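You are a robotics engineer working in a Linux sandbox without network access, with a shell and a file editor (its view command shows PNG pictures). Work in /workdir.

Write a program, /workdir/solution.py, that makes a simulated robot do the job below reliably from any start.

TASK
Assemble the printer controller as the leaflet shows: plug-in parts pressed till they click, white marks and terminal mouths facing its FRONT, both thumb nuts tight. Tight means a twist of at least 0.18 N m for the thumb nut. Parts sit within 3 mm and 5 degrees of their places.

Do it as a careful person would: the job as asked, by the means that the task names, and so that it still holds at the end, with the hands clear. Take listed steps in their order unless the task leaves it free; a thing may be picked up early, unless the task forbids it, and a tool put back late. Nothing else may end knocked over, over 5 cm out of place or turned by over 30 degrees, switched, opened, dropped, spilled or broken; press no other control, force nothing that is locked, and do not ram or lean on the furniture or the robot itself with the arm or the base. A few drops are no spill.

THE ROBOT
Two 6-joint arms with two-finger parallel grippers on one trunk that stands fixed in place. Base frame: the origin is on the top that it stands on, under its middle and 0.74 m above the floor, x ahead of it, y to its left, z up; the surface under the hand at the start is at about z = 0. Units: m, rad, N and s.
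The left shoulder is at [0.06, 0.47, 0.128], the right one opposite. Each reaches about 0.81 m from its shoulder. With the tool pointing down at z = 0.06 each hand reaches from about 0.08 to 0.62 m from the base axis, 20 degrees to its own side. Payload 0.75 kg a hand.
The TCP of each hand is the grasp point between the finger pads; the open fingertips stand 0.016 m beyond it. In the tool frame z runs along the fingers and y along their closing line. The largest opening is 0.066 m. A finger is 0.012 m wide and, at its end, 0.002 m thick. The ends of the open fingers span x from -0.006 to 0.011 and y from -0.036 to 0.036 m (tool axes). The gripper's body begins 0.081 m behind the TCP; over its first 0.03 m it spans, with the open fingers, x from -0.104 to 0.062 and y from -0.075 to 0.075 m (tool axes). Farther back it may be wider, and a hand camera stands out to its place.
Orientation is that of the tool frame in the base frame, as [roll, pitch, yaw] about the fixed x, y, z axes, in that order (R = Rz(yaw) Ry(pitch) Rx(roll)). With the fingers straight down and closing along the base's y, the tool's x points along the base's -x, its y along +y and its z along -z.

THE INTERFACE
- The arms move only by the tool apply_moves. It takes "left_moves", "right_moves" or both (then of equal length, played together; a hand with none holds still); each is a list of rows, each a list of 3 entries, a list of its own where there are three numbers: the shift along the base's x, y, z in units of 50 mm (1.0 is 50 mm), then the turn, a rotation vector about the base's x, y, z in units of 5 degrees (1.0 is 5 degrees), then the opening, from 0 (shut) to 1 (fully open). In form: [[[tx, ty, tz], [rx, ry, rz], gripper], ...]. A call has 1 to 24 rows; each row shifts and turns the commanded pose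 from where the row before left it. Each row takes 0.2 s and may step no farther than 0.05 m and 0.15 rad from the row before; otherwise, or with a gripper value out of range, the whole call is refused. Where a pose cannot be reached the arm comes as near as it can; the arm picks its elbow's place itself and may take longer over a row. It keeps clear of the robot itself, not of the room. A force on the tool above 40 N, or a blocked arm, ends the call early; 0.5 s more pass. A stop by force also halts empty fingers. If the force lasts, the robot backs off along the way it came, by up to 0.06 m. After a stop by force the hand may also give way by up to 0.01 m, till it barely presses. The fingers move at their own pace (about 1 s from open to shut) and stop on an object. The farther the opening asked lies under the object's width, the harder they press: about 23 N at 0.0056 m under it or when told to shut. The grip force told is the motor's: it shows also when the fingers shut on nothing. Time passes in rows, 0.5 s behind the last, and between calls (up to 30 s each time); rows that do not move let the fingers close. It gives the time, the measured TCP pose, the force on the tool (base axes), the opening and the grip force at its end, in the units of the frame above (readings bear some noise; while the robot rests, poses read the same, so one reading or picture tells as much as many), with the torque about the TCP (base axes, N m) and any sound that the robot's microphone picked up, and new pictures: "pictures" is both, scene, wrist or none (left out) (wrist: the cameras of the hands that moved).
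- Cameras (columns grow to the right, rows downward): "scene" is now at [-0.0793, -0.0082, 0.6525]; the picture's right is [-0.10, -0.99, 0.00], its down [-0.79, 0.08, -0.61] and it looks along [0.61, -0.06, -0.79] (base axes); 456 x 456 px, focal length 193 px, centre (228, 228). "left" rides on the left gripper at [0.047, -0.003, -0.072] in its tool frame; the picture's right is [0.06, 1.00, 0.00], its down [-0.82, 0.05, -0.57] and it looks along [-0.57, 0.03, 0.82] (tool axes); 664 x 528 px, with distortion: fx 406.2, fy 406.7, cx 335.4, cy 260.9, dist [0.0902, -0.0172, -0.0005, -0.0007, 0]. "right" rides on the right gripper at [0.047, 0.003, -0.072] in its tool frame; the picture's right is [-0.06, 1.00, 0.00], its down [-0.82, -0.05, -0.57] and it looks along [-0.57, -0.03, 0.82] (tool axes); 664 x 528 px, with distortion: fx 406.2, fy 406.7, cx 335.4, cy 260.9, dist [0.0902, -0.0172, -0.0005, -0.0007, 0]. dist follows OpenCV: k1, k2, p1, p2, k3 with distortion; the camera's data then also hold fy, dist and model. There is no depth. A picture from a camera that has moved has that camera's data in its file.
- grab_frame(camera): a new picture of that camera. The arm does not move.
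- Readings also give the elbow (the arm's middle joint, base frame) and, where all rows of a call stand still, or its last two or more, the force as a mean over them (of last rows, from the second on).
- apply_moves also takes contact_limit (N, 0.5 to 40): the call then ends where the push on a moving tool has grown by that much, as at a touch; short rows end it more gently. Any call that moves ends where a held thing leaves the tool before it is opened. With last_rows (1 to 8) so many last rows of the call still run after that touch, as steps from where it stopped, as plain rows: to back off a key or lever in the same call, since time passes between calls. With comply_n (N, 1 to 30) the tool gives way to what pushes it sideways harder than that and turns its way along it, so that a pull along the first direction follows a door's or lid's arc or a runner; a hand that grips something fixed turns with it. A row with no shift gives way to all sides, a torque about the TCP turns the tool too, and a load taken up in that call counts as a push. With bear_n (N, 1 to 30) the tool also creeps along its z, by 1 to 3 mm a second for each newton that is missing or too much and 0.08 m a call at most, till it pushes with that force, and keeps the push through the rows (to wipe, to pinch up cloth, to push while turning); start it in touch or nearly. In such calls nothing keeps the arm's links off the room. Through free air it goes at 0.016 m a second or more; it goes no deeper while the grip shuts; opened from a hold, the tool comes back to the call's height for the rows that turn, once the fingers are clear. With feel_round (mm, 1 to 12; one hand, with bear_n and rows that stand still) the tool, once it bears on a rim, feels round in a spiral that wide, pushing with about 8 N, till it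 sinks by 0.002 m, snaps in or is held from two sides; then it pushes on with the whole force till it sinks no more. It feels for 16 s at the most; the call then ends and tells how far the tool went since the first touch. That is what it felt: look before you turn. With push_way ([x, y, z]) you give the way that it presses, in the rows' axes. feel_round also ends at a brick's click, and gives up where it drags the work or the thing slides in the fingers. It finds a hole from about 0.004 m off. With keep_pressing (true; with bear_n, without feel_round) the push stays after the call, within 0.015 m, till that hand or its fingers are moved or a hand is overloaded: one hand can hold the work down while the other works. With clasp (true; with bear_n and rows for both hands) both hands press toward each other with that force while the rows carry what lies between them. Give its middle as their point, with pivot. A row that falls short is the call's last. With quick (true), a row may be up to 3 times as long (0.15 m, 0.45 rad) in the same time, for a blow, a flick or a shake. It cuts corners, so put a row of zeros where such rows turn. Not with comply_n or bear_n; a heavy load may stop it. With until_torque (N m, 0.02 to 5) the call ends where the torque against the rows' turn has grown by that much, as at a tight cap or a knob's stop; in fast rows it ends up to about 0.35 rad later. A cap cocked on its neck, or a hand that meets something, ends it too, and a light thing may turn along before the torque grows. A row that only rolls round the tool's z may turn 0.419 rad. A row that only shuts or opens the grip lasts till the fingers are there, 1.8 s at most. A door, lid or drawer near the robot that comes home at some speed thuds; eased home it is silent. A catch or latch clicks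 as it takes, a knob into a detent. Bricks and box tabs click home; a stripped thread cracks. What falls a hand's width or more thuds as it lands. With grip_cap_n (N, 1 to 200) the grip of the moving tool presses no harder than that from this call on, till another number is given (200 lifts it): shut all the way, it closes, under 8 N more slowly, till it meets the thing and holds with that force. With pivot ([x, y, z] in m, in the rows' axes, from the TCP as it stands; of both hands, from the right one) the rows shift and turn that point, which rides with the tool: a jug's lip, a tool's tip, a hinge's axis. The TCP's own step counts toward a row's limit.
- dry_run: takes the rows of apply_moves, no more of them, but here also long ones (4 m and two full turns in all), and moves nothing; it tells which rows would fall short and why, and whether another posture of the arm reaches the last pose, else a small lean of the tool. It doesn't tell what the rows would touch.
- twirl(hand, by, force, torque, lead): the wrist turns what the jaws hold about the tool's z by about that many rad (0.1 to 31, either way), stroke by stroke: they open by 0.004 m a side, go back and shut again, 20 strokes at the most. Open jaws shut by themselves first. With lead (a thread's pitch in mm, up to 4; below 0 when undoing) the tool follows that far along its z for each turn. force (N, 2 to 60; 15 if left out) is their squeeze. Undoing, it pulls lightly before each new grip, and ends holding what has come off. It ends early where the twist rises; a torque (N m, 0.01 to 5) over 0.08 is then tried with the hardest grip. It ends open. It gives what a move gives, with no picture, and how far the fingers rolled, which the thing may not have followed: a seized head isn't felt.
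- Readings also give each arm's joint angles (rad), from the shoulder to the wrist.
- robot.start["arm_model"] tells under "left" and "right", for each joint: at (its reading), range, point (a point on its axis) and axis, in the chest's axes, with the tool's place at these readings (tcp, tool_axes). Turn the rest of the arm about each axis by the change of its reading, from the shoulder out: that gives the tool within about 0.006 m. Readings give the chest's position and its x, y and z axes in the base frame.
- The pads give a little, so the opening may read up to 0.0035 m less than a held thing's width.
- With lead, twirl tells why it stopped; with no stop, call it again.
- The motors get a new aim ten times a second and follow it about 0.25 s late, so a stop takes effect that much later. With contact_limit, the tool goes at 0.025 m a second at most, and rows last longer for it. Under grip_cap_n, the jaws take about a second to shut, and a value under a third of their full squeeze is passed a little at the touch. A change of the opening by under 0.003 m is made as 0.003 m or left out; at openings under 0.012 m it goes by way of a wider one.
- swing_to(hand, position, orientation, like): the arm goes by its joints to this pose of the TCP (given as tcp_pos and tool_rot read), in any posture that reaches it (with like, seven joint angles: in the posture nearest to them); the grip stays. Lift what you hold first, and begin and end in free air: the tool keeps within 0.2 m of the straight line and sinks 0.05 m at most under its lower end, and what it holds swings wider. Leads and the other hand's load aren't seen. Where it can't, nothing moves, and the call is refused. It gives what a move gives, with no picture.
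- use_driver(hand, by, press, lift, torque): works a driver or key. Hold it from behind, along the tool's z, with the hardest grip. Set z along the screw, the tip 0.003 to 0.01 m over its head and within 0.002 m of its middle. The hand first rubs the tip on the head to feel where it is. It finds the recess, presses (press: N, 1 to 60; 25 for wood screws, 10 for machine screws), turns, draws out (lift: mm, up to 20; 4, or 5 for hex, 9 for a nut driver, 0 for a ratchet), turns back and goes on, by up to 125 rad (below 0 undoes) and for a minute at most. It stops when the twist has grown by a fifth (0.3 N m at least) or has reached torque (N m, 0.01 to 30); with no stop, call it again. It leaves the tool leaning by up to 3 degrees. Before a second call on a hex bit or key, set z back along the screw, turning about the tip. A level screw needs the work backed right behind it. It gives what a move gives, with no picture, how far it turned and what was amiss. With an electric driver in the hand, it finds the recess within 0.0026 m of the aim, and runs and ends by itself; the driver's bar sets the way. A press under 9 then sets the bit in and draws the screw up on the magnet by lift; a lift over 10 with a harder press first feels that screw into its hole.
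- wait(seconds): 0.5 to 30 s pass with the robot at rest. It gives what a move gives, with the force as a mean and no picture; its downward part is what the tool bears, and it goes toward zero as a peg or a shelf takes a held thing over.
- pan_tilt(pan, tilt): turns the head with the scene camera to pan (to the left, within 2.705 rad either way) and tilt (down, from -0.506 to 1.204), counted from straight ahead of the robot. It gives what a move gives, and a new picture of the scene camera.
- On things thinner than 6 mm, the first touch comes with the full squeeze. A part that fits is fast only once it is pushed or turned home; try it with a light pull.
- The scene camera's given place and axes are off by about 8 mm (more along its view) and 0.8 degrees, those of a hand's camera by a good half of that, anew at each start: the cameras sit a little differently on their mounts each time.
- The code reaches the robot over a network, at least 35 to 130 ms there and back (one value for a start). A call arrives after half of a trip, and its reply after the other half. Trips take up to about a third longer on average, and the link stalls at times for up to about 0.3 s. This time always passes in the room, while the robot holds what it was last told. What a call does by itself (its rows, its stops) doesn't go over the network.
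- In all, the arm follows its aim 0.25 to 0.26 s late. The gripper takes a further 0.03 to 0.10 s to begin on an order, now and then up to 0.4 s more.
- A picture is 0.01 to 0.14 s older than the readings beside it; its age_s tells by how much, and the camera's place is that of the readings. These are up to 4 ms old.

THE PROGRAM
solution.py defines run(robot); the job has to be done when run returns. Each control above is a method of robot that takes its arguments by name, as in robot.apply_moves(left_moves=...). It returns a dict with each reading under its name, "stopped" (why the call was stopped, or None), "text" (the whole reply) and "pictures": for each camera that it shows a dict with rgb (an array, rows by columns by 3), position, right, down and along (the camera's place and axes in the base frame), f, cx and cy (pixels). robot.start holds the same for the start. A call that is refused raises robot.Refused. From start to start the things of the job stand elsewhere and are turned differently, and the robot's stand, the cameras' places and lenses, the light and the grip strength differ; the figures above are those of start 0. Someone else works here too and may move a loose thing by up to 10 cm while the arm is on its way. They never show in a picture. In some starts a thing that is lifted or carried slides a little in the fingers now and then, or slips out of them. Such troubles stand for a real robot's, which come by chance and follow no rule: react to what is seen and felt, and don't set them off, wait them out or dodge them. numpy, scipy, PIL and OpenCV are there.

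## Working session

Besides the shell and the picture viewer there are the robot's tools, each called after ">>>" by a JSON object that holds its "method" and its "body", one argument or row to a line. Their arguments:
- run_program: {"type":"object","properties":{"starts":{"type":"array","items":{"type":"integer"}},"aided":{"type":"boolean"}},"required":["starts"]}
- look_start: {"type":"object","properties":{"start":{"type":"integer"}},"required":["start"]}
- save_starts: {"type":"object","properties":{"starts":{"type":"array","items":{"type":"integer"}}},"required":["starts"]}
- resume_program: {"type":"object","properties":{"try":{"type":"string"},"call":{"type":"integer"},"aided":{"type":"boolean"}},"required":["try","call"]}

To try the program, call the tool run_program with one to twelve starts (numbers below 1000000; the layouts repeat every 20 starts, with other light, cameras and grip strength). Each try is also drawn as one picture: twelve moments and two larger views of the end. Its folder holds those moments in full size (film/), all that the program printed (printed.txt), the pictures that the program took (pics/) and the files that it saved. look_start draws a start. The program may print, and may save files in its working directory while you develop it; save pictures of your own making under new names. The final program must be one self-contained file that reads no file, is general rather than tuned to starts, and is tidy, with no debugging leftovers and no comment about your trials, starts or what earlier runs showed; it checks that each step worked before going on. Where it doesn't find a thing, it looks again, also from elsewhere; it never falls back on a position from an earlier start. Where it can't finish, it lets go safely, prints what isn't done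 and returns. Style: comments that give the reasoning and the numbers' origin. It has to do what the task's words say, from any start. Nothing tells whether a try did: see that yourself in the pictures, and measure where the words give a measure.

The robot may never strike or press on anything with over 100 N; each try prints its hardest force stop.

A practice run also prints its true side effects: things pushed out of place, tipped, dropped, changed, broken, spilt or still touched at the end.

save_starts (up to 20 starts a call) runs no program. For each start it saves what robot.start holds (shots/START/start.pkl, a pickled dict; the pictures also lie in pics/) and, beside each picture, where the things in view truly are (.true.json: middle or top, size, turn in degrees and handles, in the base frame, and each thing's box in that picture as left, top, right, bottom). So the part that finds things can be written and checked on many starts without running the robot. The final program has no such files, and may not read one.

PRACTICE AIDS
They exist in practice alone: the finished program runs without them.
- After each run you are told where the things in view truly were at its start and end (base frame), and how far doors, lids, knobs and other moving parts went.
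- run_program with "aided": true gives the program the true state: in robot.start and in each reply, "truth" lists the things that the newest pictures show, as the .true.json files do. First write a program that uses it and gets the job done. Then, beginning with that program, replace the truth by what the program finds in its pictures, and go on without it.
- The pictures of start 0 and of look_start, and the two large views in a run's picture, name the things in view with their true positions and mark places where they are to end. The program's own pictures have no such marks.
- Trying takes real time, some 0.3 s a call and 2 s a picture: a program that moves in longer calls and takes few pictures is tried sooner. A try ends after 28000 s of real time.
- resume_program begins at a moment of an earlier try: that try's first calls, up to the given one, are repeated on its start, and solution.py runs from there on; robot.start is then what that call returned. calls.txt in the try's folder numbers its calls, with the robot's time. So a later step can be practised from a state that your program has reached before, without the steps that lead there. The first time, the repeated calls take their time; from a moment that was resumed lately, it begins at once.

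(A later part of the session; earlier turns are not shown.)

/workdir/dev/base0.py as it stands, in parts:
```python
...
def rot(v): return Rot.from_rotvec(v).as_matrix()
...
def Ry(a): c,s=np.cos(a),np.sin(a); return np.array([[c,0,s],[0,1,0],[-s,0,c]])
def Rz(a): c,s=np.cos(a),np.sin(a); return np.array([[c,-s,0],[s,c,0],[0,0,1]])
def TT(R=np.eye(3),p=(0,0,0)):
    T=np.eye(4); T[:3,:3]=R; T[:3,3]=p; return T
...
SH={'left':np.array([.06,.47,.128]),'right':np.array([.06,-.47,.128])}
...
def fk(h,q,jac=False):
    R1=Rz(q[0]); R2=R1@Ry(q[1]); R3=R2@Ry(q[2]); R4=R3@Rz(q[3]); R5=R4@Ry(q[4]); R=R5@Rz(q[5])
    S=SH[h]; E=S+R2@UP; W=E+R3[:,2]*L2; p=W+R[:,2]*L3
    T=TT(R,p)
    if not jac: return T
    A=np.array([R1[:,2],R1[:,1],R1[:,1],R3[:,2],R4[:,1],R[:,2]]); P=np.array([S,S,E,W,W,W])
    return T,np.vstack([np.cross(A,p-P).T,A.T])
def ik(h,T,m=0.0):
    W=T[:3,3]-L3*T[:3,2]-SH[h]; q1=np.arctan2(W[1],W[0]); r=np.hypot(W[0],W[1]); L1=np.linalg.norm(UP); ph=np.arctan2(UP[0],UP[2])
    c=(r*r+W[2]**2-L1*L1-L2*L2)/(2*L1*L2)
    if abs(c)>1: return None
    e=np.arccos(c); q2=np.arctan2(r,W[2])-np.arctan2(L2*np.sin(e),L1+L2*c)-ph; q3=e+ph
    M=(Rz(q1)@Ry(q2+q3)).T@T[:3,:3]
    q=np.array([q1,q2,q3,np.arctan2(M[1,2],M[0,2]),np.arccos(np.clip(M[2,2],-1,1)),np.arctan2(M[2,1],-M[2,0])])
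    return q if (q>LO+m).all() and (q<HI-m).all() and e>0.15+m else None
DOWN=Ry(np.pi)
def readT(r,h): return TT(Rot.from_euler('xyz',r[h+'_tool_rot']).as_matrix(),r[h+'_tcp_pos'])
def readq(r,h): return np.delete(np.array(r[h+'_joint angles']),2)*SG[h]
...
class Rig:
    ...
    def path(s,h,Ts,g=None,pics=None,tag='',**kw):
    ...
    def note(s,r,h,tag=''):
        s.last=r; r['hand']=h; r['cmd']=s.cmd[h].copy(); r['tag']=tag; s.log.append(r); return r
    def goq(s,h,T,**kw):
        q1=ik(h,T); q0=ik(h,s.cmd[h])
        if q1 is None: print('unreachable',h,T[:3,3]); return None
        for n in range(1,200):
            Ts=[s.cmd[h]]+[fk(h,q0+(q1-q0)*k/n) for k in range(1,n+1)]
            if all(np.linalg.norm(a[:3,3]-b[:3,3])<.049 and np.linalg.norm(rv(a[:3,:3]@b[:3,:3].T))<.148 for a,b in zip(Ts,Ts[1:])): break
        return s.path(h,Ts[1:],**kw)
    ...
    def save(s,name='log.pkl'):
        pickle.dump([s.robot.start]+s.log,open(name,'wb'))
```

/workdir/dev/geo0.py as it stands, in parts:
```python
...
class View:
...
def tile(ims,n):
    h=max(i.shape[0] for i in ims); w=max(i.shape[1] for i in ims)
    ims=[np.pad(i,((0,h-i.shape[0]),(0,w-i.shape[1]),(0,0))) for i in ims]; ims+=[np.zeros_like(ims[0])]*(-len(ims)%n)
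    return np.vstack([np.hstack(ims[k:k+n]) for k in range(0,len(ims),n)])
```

View /workdir/pics/a.png

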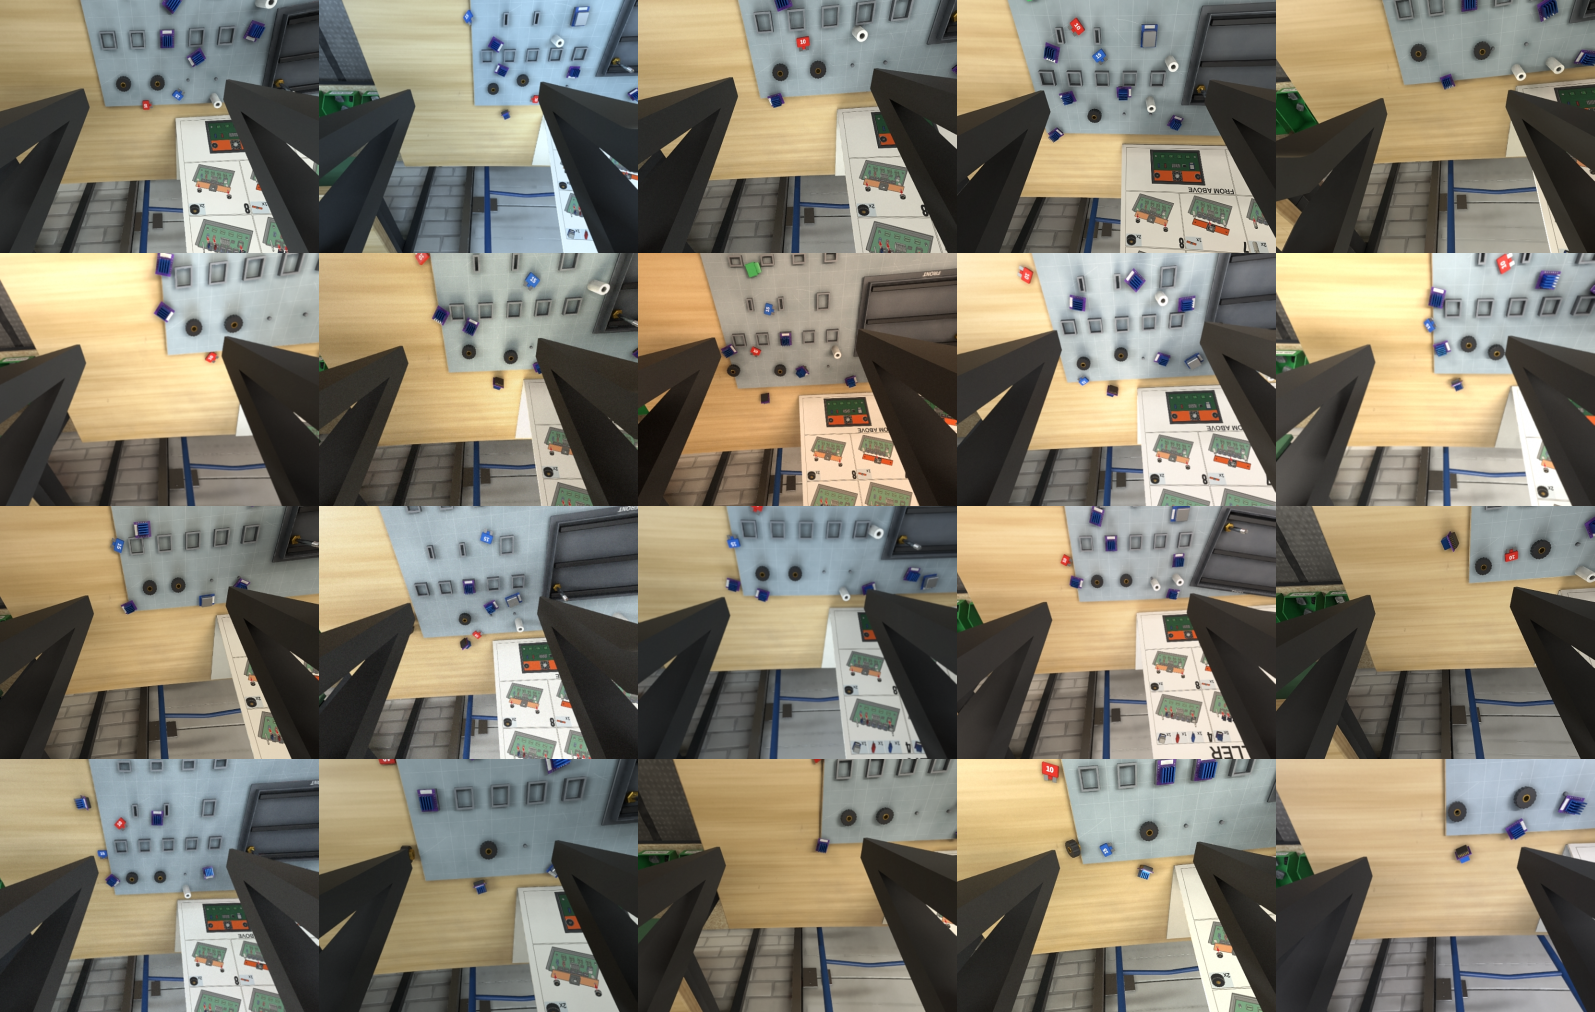

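```bash
cd /workdir/dev; export OMP_NUM_THREADS=1 OPENBLAS_NUM_THREADS=1; cat > e1.py <<'E'
from base0 import *
from scipy.optimize import least_squares
np.set_printoptions(precision=2,suppress=True,linewidth=200)
for run in ('005_start1','005_start5','005_start16','006_start1'):
  log=pickle.load(open(f'/workdir/runs/{run}/log.pkl','rb'))
  for h in SH:
    rs=[r for r in log[1:] if r['hand']==h]
    Q=np.array([ik(h,readT(r,h),-1) for r in [log[0]]+rs]); dq=np.diff(Q,axis=0); Q=Q[1:]; m=np.abs(dq)>.03; s=np.sign(dq)
    def E(z): return np.array([ik(h,TT(r['cmd'][:3,:3]@rot(z[3:6]*1e-3),r['cmd'][:3,3]+z[:3]*1e-3),-1) for r in rs])-Q
    def f(z): return np.r_[((E(z)*1e3-s*z[6:12]-z[12:18])*m).ravel(),z[12:]*.1]
    z=least_squares(f,np.zeros(18),loss='soft_l1').x; res=f(z)[:-6].reshape(-1,6)
    print(run,h,len(rs),'off',z[:6],'\n   band',z[6:12],'bias',z[12:],'res',np.sqrt((res**2).sum(0)/m.sum(0)))
    T0=readT(log[0],h); print('   cmd0',T0[:3,3]*1e3+z[:3],Rot.from_matrix(T0[:3,:3]@rot(z[3:6]*1e-3)@DOWN.T).as_rotvec()*1e3)
    if run=='005_start1' and h=='right': print(np.c_[E(z)*1e3,dq,Q][:30])
E
python3 e1.py
```

```text
005_start1 left 31 off [  1.09  -0.3    5.79   1.31 -16.95   4.27] 
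   band [2.6  8.32 9.64 6.86 5.43 6.33] bias [ 0.08 -9.36 -9.88 -1.61  3.98 -0.  ] res [2.54 3.59 3.33 3.05 3.31 3.57]
   cmd0 [396.09 470.4  209.19] [-1.94 -2.95 -4.65]
005_start1 right 30 off [ -1.52  -1.81   3.54  -6.81 -11.25   1.08] 
   band [3.24 9.4  9.95 6.68 5.54 3.74] bias [ -1.6  -14.27  -4.96   0.31   1.22   0.  ] res [2.18 4.09 2.52 2.38 2.97 2.74]
   cmd0 [ 291.28 -351.51  352.64] [ 0.21 -0.26 -1.63]
[[  4.36  -6.54   4.69  -6.25  -0.88  -3.74   0.47   0.15   0.92  -0.82  -1.52  -3.09   0.95  -0.09   2.33  -0.82   0.46  -2.62]
 [ -2.78  -4.38 -14.88   5.68   9.15   5.59  -0.75   0.18  -0.27   1.48   0.44   0.17   0.19   0.09   2.06   0.66   0.9   -2.45]
 [  3.44  -5.4  -14.46  -4.96   5.71   3.11   0.27   0.14  -0.34  -0.64   0.42   0.22   0.46   0.22   1.73   0.02   1.32  -2.23]
 [  1.26 -26.49   4.18  -7.93  -3.43   9.11   0.2   -0.23   0.3   -0.06  -0.41   0.02   0.66  -0.01   2.03  -0.04   0.91  -2.21]
 [ -1.26  -6.14 -12.18   7.77   7.28   1.15  -0.62   0.3   -0.39   0.32   0.59   0.22   0.04   0.29   1.64   0.28   1.5   -1.98]
 [  2.05 -25.24   4.65  -5.72  -7.7    5.57   0.71  -0.31   0.44  -0.31  -0.56   0.24   0.75  -0.02   2.07  -0.03   0.94  -1.74]
 [ -7.05 -11.41   5.42   5.9    0.82   3.43  -0.57  -0.83   0.59   0.31  -0.03   0.18   0.18  -0.85   2.67   0.28   0.91  -1.56]
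 [ -2.06  -5.45 -14.84  -5.25   6.93   1.27   0.53   1.01  -0.98  -0.66   0.6    0.22   0.71   0.16   1.69  -0.38   1.51  -1.34]
 [ -1.25 -24.64   9.87   7.24  -6.63  -5.79   0.06  -0.51   0.74   0.11  -0.77  -0.01   0.77  -0.35   2.43  -0.26   0.75  -1.34]
 [  3.74 -17.37   1.23  -9.63   8.67   3.94   0.08  -0.05   0.03  -0.17  -0.     0.17   0.85  -0.39   2.46  -0.43   0.74  -1.18]
 [  1.95  -2.14 -18.63  -7.52  11.68   0.98   0.11   0.43  -0.32  -0.28   0.25   0.13   0.96   0.03   2.14  -0.71   0.99  -1.05]
 [ -1.54  -7.41 -10.67   6.38   1.06   4.86  -0.17   0.07  -0.31   0.73   0.35   0.04   0.79   0.1    1.83   0.01   1.34  -1.01]
 [ -5.46 -23.06   2.77   6.63  -1.68   2.15  -0.56  -0.27   0.32   0.26  -0.26   0.22   0.23  -0.17   2.15   0.27   1.08  -0.79]
 [ -0.64  -1.65 -17.75  -0.84  14.15   6.53   0.17   0.34  -0.36  -0.07   0.65   0.35   0.39   0.17   1.79   0.21   1.73  -0.44]
 [ -1.69 -28.56   5.68  -2.35  -4.85   2.7    0.25  -0.1    0.12  -0.14  -0.29   0.     0.64   0.07   1.91   0.07   1.44  -0.44]
 [ -4.74 -26.43   6.78   7.5   -5.25   1.76  -0.32  -0.11   0.29   0.3   -0.17   0.02   0.32  -0.04   2.2    0.37   1.26  -0.42]
 [  2.    -4.7  -11.55 -11.02   3.48   4.26   0.77   0.41  -0.59  -0.87   0.26   0.01   1.09   0.37   1.6   -0.49   1.52  -0.4 ]
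 [ -8.05 -21.21   6.67   6.28  -4.66  -1.22  -0.09  -0.84   0.83   0.05  -0.39   0.43   1.    -0.46   2.43  -0.44   1.13   0.03]
 [ -5.64  -1.49 -12.52  11.05   4.11  -0.02  -0.74   0.52  -0.43   0.93   0.36   0.03   0.27   0.06   2.     0.48   1.49   0.06]
 [  3.95 -22.89   5.59  -6.34  -4.41   8.67   0.38  -0.2    0.12  -0.42  -0.21   0.1    0.65  -0.14   2.12   0.07   1.27   0.16]
 [  1.48  -3.56 -14.94  -9.56   8.11   3.85   0.39   0.31  -0.27  -0.35   0.24   0.07   1.04   0.17   1.85  -0.28   1.51   0.23]
 [ -5.54 -28.06   6.7    7.19  -5.66  -1.49  -0.33  -0.17   0.09   0.4   -0.17   0.1    0.71  -0.     1.95   0.12   1.35   0.32]
 [  3.34 -22.3    2.68  -5.84  -0.89   5.44   0.41  -0.04   0.2   -0.52  -0.12  -0.01   1.13  -0.04   2.14  -0.4    1.23   0.32]
 [ -5.29 -17.11  -1.17   7.75  -3.27   0.86  -0.48  -0.23   0.05   0.77  -0.22   0.98   0.64  -0.28   2.2    0.37   1.01   1.3 ]
 [  2.11 -17.78   2.94  -8.69  -0.79   0.55   0.41  -0.06   0.17  -0.6   -0.02   0.13   1.06  -0.34   2.37  -0.23   0.99   1.42]
 [ -0.91  -4.28 -15.87   3.58   3.87   7.72  -0.54   0.33  -0.46   0.5    0.23   0.13   0.52  -0.01   1.9    0.27   1.21   1.55]
 [  0.68  -5.59 -15.86 -11.33   5.82   6.25   0.43   0.48  -0.55  -0.45   0.36   0.15   0.95   0.47   1.36  -0.18   1.57   1.71]
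 [ -6.57 -24.25   3.07   8.56  -0.24   3.86  -0.88  -0.5    0.73   0.85  -0.36   0.19   0.07  -0.03   2.09   0.67   1.21   1.9 ]
 [ -1.37  -5.85 -20.04  -4.99   9.06   4.55   0.63   0.55  -0.9   -0.51   0.61   0.17   0.7    0.52   1.19   0.16   1.82   2.07]
 [ -2.28 -34.6    6.19  -4.04  -8.48   7.69  -0.07  -0.35   0.46  -0.1   -0.65   0.5    0.62   0.17   1.65   0.06   1.16   2.57]]
005_start5 left 31 off [ -0.83   0.76   5.94  -1.05 -16.68   4.95] 
   band [3.56 7.81 9.24 6.42 4.84 6.72] bias [  0.04 -14.56  -3.39  -0.19   0.13   0.  ] res [3.71 4.27 4.41 2.24 3.6  3.68]
   cmd0 [395.07 470.16 250.74] [ 2.61 -0.67 -5.57]
005_start5 right 30 off [  0.05   0.35   3.8   -5.2  -13.71   1.39] 
   band [1.4  9.7  9.54 6.95 6.72 4.1 ] bias [  0.34 -10.95  -4.74   0.47  -3.73  -0.  ] res [3.17 4.65 2.63 3.09 3.52 3.4 ]
   cmd0 [ 374.55 -371.25  254.4 ] [-0.4  -1.71  0.24]
005_start16 left 31 off [-1.71  0.19 11.94 19.56 -9.7   8.91] 
   band [2.41 8.11 9.87 5.87 7.27 6.48] bias [ -3.99 -12.5  -10.61  -0.83   6.37  -0.  ] res [2.89 4.59 4.06 4.14 3.2  4.26]
   cmd0 [284.19  38.89 270.14] [ -5.    -2.63 -12.56]
005_start16 right 30 off [  0.93   0.64   6.22 -10.48 -13.35   5.7 ] 
   band [2.74 8.82 9.99 6.62 7.35 8.75] bias [-1.09 -9.26 -9.91  1.51  1.61 -0.  ] res [3.12 5.26 4.11 2.91 3.7  2.79]
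   cmd0 [ 381.13 -272.06  225.82] [ 1.86 -3.37 -2.06]Traceback (most recent call last):
  File "/workdir/dev/e1.py", line 11, in <module>
    z=least_squares(f,np.zeros(18),loss='soft_l1').x; res=f(z)[:-6].reshape(-1,6)
      ~~~~~~~~~~~~~^^^^^^^^^^^^^^^^^^^^^^^^^^^^^^^
    return func(*args, **kwargs)
    result = trf(vector_fun.fun, vector_fun.jac, x0, f0, J0, lb, ub, ftol, xtol,
                 gtol, max_nfev, x_scale, loss_function, tr_solver,
                 tr_options.copy(), verbose, callback=callback_wrapped)
    return trf_no_bounds(
        fun, jac, x0, f0, J0, ftol, xtol, gtol, max_nfev, x_scale,
        loss_function, tr_solver, tr_options, verbose, callback=callback)
    f_new = fun(x_new)
    self._update_fun()
    ~~~~~~~~~~~~~~~~^^
    self.f = self.fun_wrapped(xp_copy(self.x))
             ~~~~~~~~~~~~~~~~^^^^^^^^^^^^^^^^^
    return np.atleast_1d(self.fun(x))
                         ~~~~~~~~^^^
    return self.f(x, *self.args, **self.kwargs)
           ~~~~~~^^^^^^^^^^^^^^^^^^^^^^^^^^^^^^
  File "/workdir/dev/e1.py", line 10, in f
    def f(z): return np.r_[((E(z)*1e3-s*z[6:12]-z[12:18])*m).ravel(),z[12:]*.1]
                             ~^^^
  File "/workdir/dev/e1.py", line 9, in E
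    def E(z): return np.array([ik(h,TT(r['cmd'][:3,:3]@rot(z[3:6]*1e-3),r['cmd'][:3,3]+z[:3]*1e-3),-1) for r in rs])-Q
                     ~~~~~~~~^^^^^^^^^^^^^^^^^^^^^^^^^^^^^^^^^^^^^^^^^^^^^^^^^^^^^^^^^^^^^^^^^^^^^^^^^^^^^^^^^^^^^^^
ValueError: setting an array element with a sequence. The requested array has an inhomogeneous shape after 1 dimensions. The detected shape was (42,) + inhomogeneous part.
```

```bash
cd /workdir; cat > solution.py <<'E'
import sys; sys.path.insert(0,'/workdir/dev')
from base0 import *
def run(robot):
    g=Rig(robot); h='right'
    for T0,tag in ((TT(Rz(.7)@DOWN,[.36,-.08,.15]),'a'),(TT(Rz(1.3)@Ry(.7)@DOWN,[.25,-.25,.12]),'b')):
        g.goq(h,T0); q0=ik(h,T0)
        for k in list(range(0,-16,-1))+list(range(-16,16))+list(range(16,-16,-2)):
            g.path(h,[fk(h,q0+k*.0015)],tag=tag)
        for k in range(3):
            g.note(robot.wait(seconds=2),h,tag)
        for k in (-8,0,8,9,10,18,19,-4,-5,-6,-14,-15,10,11):
            g.path(h,[fk(h,q0+k*.003)],tag=tag)
    g.save()
E
```

```text
(no output)
```

>>> {"method": "run_program", "body": {
  "starts": [1]
}}

```text
start 1: the program ran to its end; ended at 148 s after 164 calls; force stops 0; side effects: none; picture: runs/007_start1/film.png
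truly, at the start (base frame, m): controller chassis middle [0.345, 0.0, 0.042], turned -90.0 degrees; main board middle [0.278, 0.25, 0.031], turned -90.0 degrees; bridge pillar middle [0.341, -0.208, 0.026], turned -90.0 degrees; fan bridge middle [0.425, 0.25, 0.027], turned -90.0 degrees; motor driver middle [0.461, -0.013, 0.02], turned -44.0 degrees; motor driver middle [0.406, -0.158, 0.02], turned 87.0 degrees; motor driver middle [0.398, -0.308, 0.02], turned -23.0 degrees; motor driver middle [0.347, -0.322, 0.02], turned 150.0 degrees; motor driver middle [0.514, -0.291, 0.013], turned 118.0 degrees; network module middle [0.305, -0.175, 0.021], turned -90.0 degrees; flat fuse middle [0.471, -0.227, 0.012], turned -94.0 degrees; flat fuse middle [0.303, -0.373, 0.01], turned -90.0 degrees; terminal block middle [0.211, -0.3, 0.016], turned 21.0 degrees; terminal block middle [0.05, -0.299, 0.007], turned 94.0 degrees; terminal block middle [0.238, -0.355, 0.016], turned -111.0 degrees; thumb nut middle [0.421, -0.261, 0.017], turned -180.0 degrees
truly, at the end (base frame, m): controller chassis middle [0.345, 0.0, 0.042], turned -90.0 degrees; main board middle [0.278, 0.25, 0.031], turned -90.0 degrees; bridge pillar middle [0.341, -0.208, 0.026], turned -90.0 degrees; fan bridge middle [0.425, 0.25, 0.027], turned -90.0 degrees; motor driver middle [0.461, -0.013, 0.02], turned -44.0 degrees; motor driver middle [0.347, -0.322, 0.02], turned 150.0 degrees; network module middle [0.305, -0.175, 0.021], turned -90.0 degrees; flat fuse middle [0.303, -0.373, 0.01], turned -90.0 degrees; terminal block middle [0.211, -0.3, 0.016], turned 21.0 degrees; terminal block middle [0.05, -0.299, 0.007], turned 94.0 degrees; terminal block middle [0.238, -0.355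, 0.016], turned -111.0 degrees; controller kit board middle [0.34, 0.0, 0.01], turned -90.0 degrees
```

```bash
cd /workdir/dev; export OMP_NUM_THREADS=1 OPENBLAS_NUM_THREADS=1; cat > plot.py <<'E'
import numpy as np,cv2
def plot(series,w=500,h=300,title='',xs=None):
    im=np.full((h,w,3),255,np.uint8); ys=np.concatenate([np.asarray(s) for s in series]); lo,hi=np.nanmin(ys),np.nanmax(ys); hi=max(hi,lo+1e-9)
    cols=[(0,0,0),(220,0,0),(0,150,0),(0,0,220),(200,120,0),(150,0,150)]
    for s,c in zip(series,cols):
        x=np.arange(len(s)) if xs is None else np.asarray(xs); P=np.c_[(x-x.min())/(x.max()-x.min())*(w-20)+10,h-15-(np.asarray(s)-lo)/(hi-lo)*(h-30)].astype(np.int32)
        cv2.polylines(im,[P],False,c,1,cv2.LINE_AA)
        for p in P: cv2.circle(im,tuple(map(int,p)),1,c,-1)
    cv2.putText(im,'%s %.3g..%.3g'%(title,lo,hi),(5,12),0,.45,(0,0,0),1); return im
E
cat > e2.py <<'E'
from geo0 import *
from plot import plot
log=pickle.load(open('/workdir/runs/007_start1/log.pkl','rb')); h='right'; ims=[]
for tag in 'ab':
    rs=[r for r in log[1:] if r['tag']==tag]
    Q=np.array([ik(h,readT(r,h),-1) for r in rs]); C=np.array([ik(h,r['cmd'],-1) for r in rs])
    for j in range(6): ims.append(plot([(C[:,j]-C[0,j])*1e3,(Q[:,j]-C[0,j])*1e3],title=tag+'j%d'%(j+1),h=230))
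save('a',tile(ims,3))
E
python3 e2.py
```

```text
(no output)
```

View /workdir/pics/a.png

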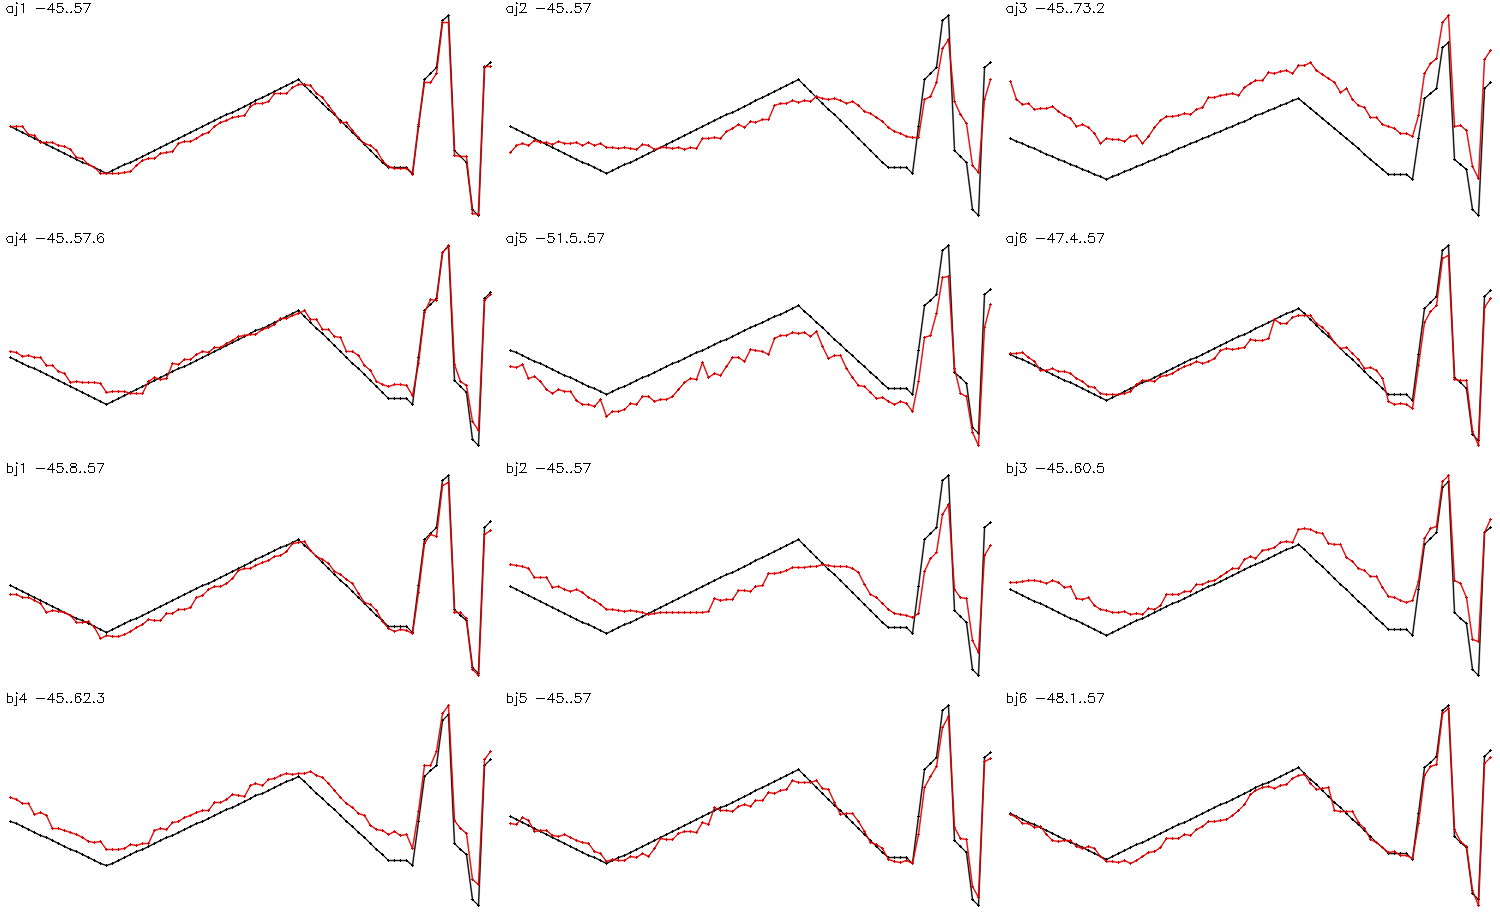

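```bash
cd /workdir/dev; export OMP_NUM_THREADS=1 OPENBLAS_NUM_THREADS=1; cat > e2.py <<'E'
from geo0 import *
from plot import plot
np.set_printoptions(precision=1,suppress=True,linewidth=200)
log=pickle.load(open('/workdir/runs/007_start1/log.pkl','rb')); h='right'; ims=[]
for tag in 'a':
    rs=[r for r in log[1:] if r['tag']==tag]
    Q=np.array([ik(h,readT(r,h),-1) for r in rs]); C=np.array([ik(h,r['cmd'],-1) for r in rs]); Qr=np.array([readq(r,h) for r in rs])
    print('ik-joint reading std',(Q-Qr).std(0)*1e3,(Q-Qr).mean(0)*1e3)
    for k in list(range(0,36))+list(range(62,70)):
        r=rs[k]; print(k,(C[k]-C[0])*1e3,(Qr[k]-Qr[0])*1e3,(Q[k]-Q[0])*1e3,(readT(r,h)[:3,3]-r['cmd'][:3,3])*1e3,r['right_wrist_force'])
print(log[3]['right_tcp_pos'],log[3]['right_tool_rot'],log[0]['pictures']['right']['position'],log[0]['pictures']['right']['right'])
E
python3 e2.py
```

```text
ik-joint reading std [0.6 0.8 1.4 0.9 1.1 1. ] [-0.1 -0.5  0.5 -0.4 -0.9  0.9]
0 [0. 0. 0. 0. 0. 0.] [0. 0. 0. 0. 0. 0.] [0. 0. 0. 0. 0. 0.] [-4.1 -4.2 -3.7] [-8.1, -9.6, -3.0]
1 [-1.5 -1.5 -1.5 -1.5 -1.5 -1.5] [  0.   3. -10.   0.   0.   0.] [ -0.1   3.5 -10.5  -0.5  -0.1  -0.1] [-3.7 -2.2 -3.5] [-8.5, -10.2, -4.0]
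2 [-3. -3. -3. -3. -3. -3.] [  0.   3. -12.  -1.   0.   0.] [  0.1   4.5 -13.5  -2.9   1.4   0.3] [-4.4 -2.  -4.3] [-7.3, -10.2, -3.1]
3 [-4.5 -4.5 -4.5 -4.5 -4.5 -4.5] [ -4.   3. -14.  -1.  -6.  -4.] [ -4.2   3.7 -13.   -2.4  -6.5  -2. ] [-3.  -1.9 -5.2] [-0.7, 0.7, 0.4]
4 [-6. -6. -6. -6. -6. -6.] [ -4.   3. -14.  -3.  -6.  -6.] [ -4.5   5.9 -16.4  -3.4  -5.1  -4.3] [-3.6 -1.5 -6.5] [-4.0, -4.5, -1.1]
5 [-7.5 -7.5 -7.5 -7.5 -7.5 -7.5] [ -7.   3. -14.  -3.  -9.  -7.] [ -8.1   5.1 -16.   -3.   -7.8  -8.9] [-3.2 -2.  -7.4] [-0.3, -0.3, -0.6]
6 [-9. -9. -9. -9. -9. -9.] [ -7.   3. -14.  -6. -13.  -7.] [ -8.4   5.2 -15.9  -7.2 -12.3  -8.9] [-3.1 -1.7 -8.7] [-0.3, -0.9, -0.4]
7 [-10.5 -10.5 -10.5 -10.5 -10.5 -10.5] [ -7.   3. -14.  -6. -14.  -7.] [ -8.3   4.2 -14.6  -7.6 -14.6  -7.7] [-4.1 -1.4 -9.8] [-2.7, -2.4, -1.7]
8 [-12. -12. -12. -12. -12. -12.] [ -9.   3. -16. -12. -14.  -9.] [ -9.9   5.4 -17.5 -10.5 -12.3  -9.1] [ -4.1  -1.9 -10.7] [-3.4, -2.7, -2.5]
9 [-13.5 -13.5 -13.5 -13.5 -13.5 -13.5] [ -9.   3. -19. -12. -14.  -9.] [-10.2   4.4 -20.1 -11.5 -13.5  -9.4] [ -4.5  -1.3 -10.7] [-4.2, -5.4, -5.5]
10 [-15. -15. -15. -15. -15. -15.] [-11.   3. -21. -15. -13. -11.] [-11.6   4.7 -21.9 -15.9 -13.2 -10.5] [ -4.2  -1.8 -11.5] [-2.9, -4.5, -3.7]
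11 [-16.5 -16.5 -16.5 -16.5 -16.5 -16.5] [-16.   3. -24. -15. -19. -14.] [-16.    4.9 -26.4 -15.7 -18.1 -12.9] [ -2.5  -1.4 -11.4] [2.5, 4.4, -0.9]
12 [-18. -18. -18. -18. -18. -18.] [-16.   3. -24. -15. -19. -14.] [-16.5   3.7 -25.1 -16.  -20.2 -14.3] [ -3.4  -1.3 -12.4] [-1.0, -1.2, -3.2]
13 [-19.5 -19.5 -19.5 -19.5 -19.5 -19.5] [-20.   3. -24. -15. -21. -16.] [-19.3   4.8 -27.2 -16.1 -20.2 -17.1] [ -3.1  -1.5 -13.6] [2.6, 2.7, -1.5]
14 [-21. -21. -21. -21. -21. -21.] [-21.   3. -30. -15. -21. -20.] [-21.    3.5 -30.6 -16.3 -21.6 -17.8] [ -3.   -1.1 -13.1] [-4.2, -3.7, -5.7]
15 [-22.5 -22.5 -22.5 -22.5 -22.5 -22.5] [-23.   3. -33. -15. -19. -21.] [-23.8   4.5 -36.5 -16.4 -17.7 -20.7] [ -2.7  -1.4 -13.1] [-2.1, -2.8, -3.4]
16 [-24. -24. -24. -24. -24. -24.] [-23.   2. -35. -20. -26. -21.] [-23.9   2.5 -33.7 -21.  -26.8 -21.3] [ -2.4  -0.8 -14.1] [6.6, 7.4, 0.0]
17 [-22.5 -22.5 -22.5 -22.5 -22.5 -22.5] [-23.   2. -35. -20. -23. -21.] [-24.1   2.6 -34.3 -20.6 -24.4 -21.6] [ -1.4  -1.4 -12.8] [-1.4, -1.5, -3.8]
18 [-21. -21. -21. -21. -21. -21.] [-23.   2. -35. -20. -23. -21.] [-24.1   2.  -34.  -20.6 -24.1 -21.6] [ -0.4  -1.7 -11.3] [2.1, 3.5, -0.8]
19 [-19.5 -19.5 -19.5 -19.5 -19.5 -19.5] [-23.   2. -35. -20. -25. -21.] [-23.5   2.7 -35.4 -20.7 -23.3 -21. ] [  0.7  -1.6 -10. ] [6.7, 8.1, 1.9]
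20 [-18. -18. -18. -18. -18. -18.] [-23.   2. -33. -20. -19. -21.] [-23.1   1.9 -32.6 -21.7 -20.1 -19.5] [ 1.  -2.9 -9.2] [0.9, -0.3, -1.8]
21 [-16.5 -16.5 -16.5 -16.5 -16.5 -16.5] [-20.   2. -33. -20. -19. -18.] [-19.9   1.4 -31.8 -21.9 -20.3 -16.3] [ 0.9 -2.2 -8. ] [5.6, 7.2, 2.7]
22 [-15. -15. -15. -15. -15. -15.] [-18.   2. -31. -20. -19. -16.] [-17.4   3.9 -36.5 -21.5 -16.  -13.8] [ 1.2 -1.4 -6.6] [1.6, 1.7, 0.1]
23 [-13.5 -13.5 -13.5 -13.5 -13.5 -13.5] [-16.   2. -28. -13. -18. -14.] [-16.2   3.7 -32.4 -15.6 -16.1 -14.2] [ 0.4 -1.2 -6.6] [1.9, 2.4, 0.7]
24 [-12. -12. -12. -12. -12. -12.] [-16.   2. -28. -13. -18. -14.] [-16.4   1.5 -27.2 -13.5 -18.5 -14.4] [ 0.9 -1.7 -5.8] [5.8, 6.3, 3.0]
25 [-10.5 -10.5 -10.5 -10.5 -10.5 -10.5] [-14.   2. -21. -13. -19. -13.] [-13.9   2.6 -23.  -14.3 -17.4 -11.9] [ 0.6 -2.1 -6.4] [5.3, 7.2, 2.3]
26 [-9. -9. -9. -9. -9. -9.] [-13.   2. -19. -13. -19. -13.] [-13.3   2.5 -20.9 -13.9 -17.5 -11.2] [ 1.1 -2.4 -5.8] [6.9, 6.8, 3.9]
27 [-7.5 -7.5 -7.5 -7.5 -7.5 -7.5] [-13.   2. -19.  -6. -18. -13.] [-12.6   1.9 -20.4  -6.3 -16.  -10.2] [ 0.6 -1.8 -4.5] [1.7, 1.6, 1.7]
28 [-6. -6. -6. -6. -6. -6.] [ -7.   2. -17.  -6. -13.  -7.] [ -8.5   2.2 -20.3  -6.7 -12.2  -8.1] [-0.2 -1.4 -3.5] [-1.5, -0.8, 0.7]
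29 [-4.5 -4.5 -4.5 -4.5 -4.5 -4.5] [ -7.   2. -17.  -5.  -7.  -7.] [ -7.8   1.5 -18.8  -4.5  -8.3  -6.5] [-0.3 -2.  -2.4] [-3.8, -4.8, -2.3]
30 [-3. -3. -3. -3. -3. -3.] [ -7.   2. -17.  -3.  -7.  -7.] [ -7.8   2.3 -19.4  -4.1  -6.5  -5.5] [ 0.6 -2.3 -1.4] [2.4, 2.7, 4.2]
31 [-1.5 -1.5 -1.5 -1.5 -1.5 -1.5] [ -6.   2. -14.  -1.  -7.  -6.] [ -6.2   2.  -16.3  -1.5  -6.8  -4.1] [ 0.4 -2.1 -1. ] [3.7, 3.3, 3.5]
32 [0. 0. 0. 0. 0. 0.] [ -4.   5. -14.  -1.   1.  -4.] [ -4.    7.1 -15.3  -0.3   2.2  -5. ] [-0.6 -3.  -2.6] [-4.9, -7.2, -2.2]
33 [1.5 1.5 1.5 1.5 1.5 1.5] [-2.  7. -9.  0. -7. -4.] [-2.9  7.1 -9.4 -0.7 -5.8 -3.9] [ 0.4 -2.7 -3.2] [3.8, 5.4, 4.2]
34 [3. 3. 3. 3. 3. 3.] [ 0.  7. -7.  2. -4. -2.] [-0.2  7.6 -9.4  1.9 -3.7 -2.4] [-0.1 -2.  -2.2] [-1.6, -2.3, 0.7]
35 [4.5 4.5 4.5 4.5 4.5 4.5] [ 1.  7. -7.  2. -4.  0.] [ 1.8  7.  -8.1  1.9 -4.4  1.7] [ 0.2 -1.7 -1.2] [1.1, 1.0, 3.5]
62 [-18. -18. -18. -18. -18. -18.] [-16.  14. -23. -17. -18. -14.] [-17.1  15.5 -25.3 -17.  -16.3 -12.9] [ -3.3  -2.  -18.2] [0.2, 0.8, -5.1]
63 [-21. -21. -21. -21. -21. -21.] [-21.  12. -24. -17. -19. -27.] [-20.6  12.6 -26.7 -18.1 -19.  -25.2] [ -3.6  -2.1 -18.8] [2.1, 2.9, -4.0]
64 [-21. -21. -21. -21. -21. -21.] [-21.  10. -28. -17. -19. -27.] [-21.6  10.7 -28.  -16.9 -20.2 -26.3] [ -3.1  -1.9 -17.5] [0.4, 0.7, -3.9]
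65 [-21. -21. -21. -21. -21. -21.] [-21.   9. -30. -17. -19. -27.] [-21.4   9.7 -30.3 -17.3 -18.8 -26.1] [ -3.   -1.7 -16.3] [1.0, 1.3, -2.7]
66 [-21. -21. -21. -21. -21. -21.] [-21.   7. -30. -17. -19. -27.] [-21.6   7.9 -30.6 -17.8 -19.7 -26.3] [ -2.7  -1.7 -15.3] [1.9, 1.9, -4.0]
67 [-24. -24. -24. -24. -24. -24.] [-25.   7. -31. -22. -25. -28.] [-24.5   7.8 -32.3 -23.  -24.1 -28.7] [ -2.3  -1.8 -17.2] [5.4, 7.1, -1.1]
68 [0. 0. 0. 0. 0. 0.] [  1.   7. -19.  -6.  -7.  -6.] [  1.2   7.7 -20.   -6.6  -7.8  -6.4] [ 0.2  0.2 -1.5] [2.0, 3.3, 3.0]
69 [24. 24. 24. 24. 24. 24.] [22. 26.  5. 21. 15. 15.] [22.2 26.8  4.7 19.8 16.2 16. ] [ 0.8 -0.6  0.6] [-0.1, 1.6, 2.1]
[0.3575, -0.0824, 0.1477] [3.14, -0.005, -2.442] [ 0.2 -0.3  0.4] [ 0.1  1.  -0. ]
```

```bash
cd /workdir; cat > solution.py <<'E'
import sys; sys.path.insert(0,'/workdir/dev')
from base0 import *
def run(robot):
    g=Rig(robot); h='right'
    T0=TT(Rz(.7)@DOWN,[.36,-.08,.2]); g.goq(h,T0); q0=ik(h,T0)
    for k in range(12): g.path(h,[g.cmd[h]],tag='zero')
    for k in range(12): g.path(h,[TT(p=[0,0,1e-5*(-1)**k])@g.cmd[h]],tag='tiny')
    for k in range(12): g.path(h,[TT(p=[0,0,2e-4*(-1)**k])@g.cmd[h]],tag='small')
    for k in range(8): g.path(h,[g.cmd[h]]*10,tag='zero10')
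    for k in range(12): g.path(h,[TT(p=[0,0,.02*(-1)**k])@g.cmd[h]],tag='20mm')
    for k in range(12): g.path(h,[TT(p=[0,0,.002*(-1)**k*j])@g.cmd[h] for j in range(1,11)],tag='20mm/10')
    for k in range(12): g.path(h,[TT(p=[0,0,.02*(-1)**k])@g.cmd[h]],tag='contact',contact_limit=30)
    for k in range(12): g.path(h,[TT(p=[0,0,.02*(-1)**k])@g.cmd[h]]*4,tag='20mm+still')
    g.save()
E
```

```text
(no output)
```

>>> {"method": "run_program", "body": {
  "starts": [1]
}}

```text
start 1: the program ran to its end; ended at 127 s after 93 calls; force stops 0; side effects: none; picture: runs/008_start1/film.png
truly, at the start (base frame, m): controller chassis middle [0.345, 0.0, 0.042], turned -90.0 degrees; main board middle [0.278, 0.25, 0.031], turned -90.0 degrees; bridge pillar middle [0.341, -0.208, 0.026], turned -90.0 degrees; fan bridge middle [0.425, 0.25, 0.027], turned -90.0 degrees; motor driver middle [0.461, -0.013, 0.02], turned -44.0 degrees; motor driver middle [0.406, -0.158, 0.02], turned 87.0 degrees; motor driver middle [0.398, -0.308, 0.02], turned -23.0 degrees; motor driver middle [0.347, -0.322, 0.02], turned 150.0 degrees; motor driver middle [0.514, -0.291, 0.013], turned 118.0 degrees; network module middle [0.305, -0.175, 0.021], turned -90.0 degrees; flat fuse middle [0.471, -0.227, 0.012], turned -94.0 degrees; flat fuse middle [0.303, -0.373, 0.01], turned -90.0 degrees; terminal block middle [0.211, -0.3, 0.016], turned 21.0 degrees; terminal block middle [0.05, -0.299, 0.007], turned 94.0 degrees; terminal block middle [0.238, -0.355, 0.016], turned -111.0 degrees; thumb nut middle [0.421, -0.261, 0.017], turned -180.0 degrees
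truly, at the end (base frame, m): controller chassis middle [0.345, 0.0, 0.042], turned -90.0 degrees; main board middle [0.278, 0.25, 0.031], turned -90.0 degrees; bridge pillar middle [0.473, -0.091, 0.026], turned -154.0 degrees; fan bridge middle [0.425, 0.25, 0.027], turned -90.0 degrees; motor driver middle [0.461, -0.013, 0.02], turned -44.0 degrees; motor driver middle [0.406, -0.158, 0.02], turned 87.0 degrees; motor driver middle [0.398, -0.308, 0.02], turned -23.0 degrees; motor driver middle [0.347, -0.322, 0.02], turned 150.0 degrees; network module middle [0.305, -0.175, 0.021], turned -90.0 degrees; flat fuse middle [0.471, -0.227, 0.012], turned -94.0 degrees; terminal block middle [0.211, -0.3, 0.016], turned 21.0 degrees; terminal block middle [0.05, -0.299, 0.007], turned 94.0 degrees; terminal block middle [0.238, -0.355, 0.016], turned -111.0 degrees; thumb nut middle [0.421, -0.261, 0.017], turned -180.0 degrees; controller kit board middle [0.34, 0.0, 0.01], turned -90.0 degrees; controller leaflet middle [0.615, 0.013, 0.133], turned -91.0 degrees
```

```bash
cd /workdir/dev; export OMP_NUM_THREADS=1 OPENBLAS_NUM_THREADS=1; cat > e2.py <<'E'
from geo0 import *
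np.set_printoptions(precision=1,suppress=True,linewidth=200)
log=pickle.load(open('/workdir/runs/008_start1/log.pkl','rb')); h='right'; ims=[]
for tag in ('zero','tiny','small','zero10','20mm','20mm/10','contact','20mm+still'):
    rs=[r for r in log[1:] if r['tag']==tag]
    C=np.array([ik(h,r['cmd'],-1) for r in rs]); Qr=np.array([readq(r,h) for r in rs]); E=(Qr-C)*1e3
    P=np.array([(readT(r,h)[:3,3]-r['cmd'][:3,3])*1e3 for r in rs])
    print(tag,'dt',rs[3]['clock']-rs[2]['clock'],'std',(E[::2].std(0)+E[1::2].std(0))/2,(P[::2].std(0)+P[1::2].std(0))/2,'half diff',(E[::2].mean(0)-E[1::2].mean(0))/2); print(np.round(E.T[[0,1,4]]).astype(int))
E
python3 e2.py
```

```text
zero dt 0.7999999999999998 std [0.  1.6 3.1 0.4 1.5 0. ] [0.2 0.3 0.2] half diff [ 0.  -0.4  0.5  0.  -0.1  0. ]
[[  1   1   1   1   1   1   1   1   1   1   1   1]
 [-14 -12 -10  -9  -9  -9  -9  -9  -9  -9  -9  -7]
 [-13 -12 -10 -10 -10 -10 -10 -10  -8  -8  -8  -8]]
tiny dt 0.7999999999999989 std [0.4 0.7 0.9 0.  0.  1. ] [0.1 0.1 0. ] half diff [ 0.1 -0.   0.3  0.  -0.  -0. ]
[[ 1  1  1  1  1  1  1  1  1  0  0  0]
 [-7 -7 -7 -7 -7 -7 -7 -7 -7 -7 -5 -5]
 [-8 -8 -8 -8 -8 -8 -8 -8 -8 -8 -8 -8]]
small dt 0.7999999999999972 std [0.  0.7 0.8 0.  0.  0. ] [0.2 0.1 0.1] half diff [ 0.  -0.1  0.6  0.  -0.4 -0. ]
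[[ 0  0  0  0  0  0  0  0  0  0  0  0]
 [-5 -5 -5 -5 -5 -5 -5 -5 -5 -5 -3 -3]
 [-9 -8 -9 -8 -9 -8 -9 -8 -9 -8 -9 -8]]
zero10 dt 2.6000000000000014 std [0.  0.5 0.9 0.4 0.  0. ] [0.2 0.1 0.3] half diff [ 0.  -0.1  0.2 -0.2  0.   0. ]
[[ 0  0  0  0  0  0  0  0]
 [-3 -3 -3 -2 -2 -2 -2 -2]
 [-8 -8 -8 -8 -8 -8 -8 -8]]
20mm dt 0.7999999999999972 std [0.  0.  4.5 0.  2.4 0. ] [0.2 0.3 1.3] half diff [ 0.  -7.8 12.   0.  -6.2 -0. ]
[[  0   0   0   0   0   0   0   0   0   0   0   0]
 [ -4  11  -4  11  -4  11  -4  11  -4  11  -4  11]
 [-11   0 -15  -3 -16  -3 -20  -7 -16  -3 -15  -1]]
20mm/10 dt 2.6000000000000085 std [0.  0.  1.8 0.  1.1 0. ] [0.1 0.2 0.6] half diff [ 0.  -7.8  8.   0.  -3.4 -0. ]
[[  0   0   0   0   0   0   0   0   0   0   0   0]
 [ -4  11  -4  11  -4  11  -4  11  -4  11  -4  11]
 [-11  -3 -11  -3  -9  -3 -11  -3 -11  -7 -11  -3]]
contact dt 1.4000000000000057 std [0.  0.4 3.4 0.  2.1 0. ] [0.2 0.1 0.9] half diff [ 0.  -7.6  9.8  0.  -4.7 -0. ]
[[  0   0   0   0   0   0   0   0   0   0   0   0]
 [ -4   9  -6   9  -6   9  -6   9  -6   9  -6   9]
 [-15  -3 -11  -3 -15  -5 -13  -7 -11  -1 -11   0]]
20mm+still dt 1.4000000000000057 std [0.5 1.1 4.  0.  2.6 0. ] [0.2 0.2 1.4] half diff [ 0.7 -7.8  7.9  0.  -3.2 -0. ]
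[[  0   0   0   0   0  -2   0  -2   0  -2   0  -2]
 [ -6   9  -3  12  -3  12  -3  12  -3  12  -3  12]
 [ -9  -1  -6  -3  -6  -1 -13  -5 -15  -5 -11  -5]]
```

```bash
cd /workdir/dev
python3 - <<'E'
from geo0 import *
log=pickle.load(open('/workdir/runs/006_start1/log.pkl','rb'))
rs=[r for r in log[1:] if r['tag']=='fingers']
print([r['right_grip_width'] for r in rs])
ims=[(255*(View(r['pictures']['right']).rgb/255.)**.55).astype(np.uint8) for r in rs]
save('a',tile([ims[0],ims[1],ims[2],ims[4]],2))
E
```

```text
[0.0661, 0.04, 0.02, 0.0079, 0.0]
```

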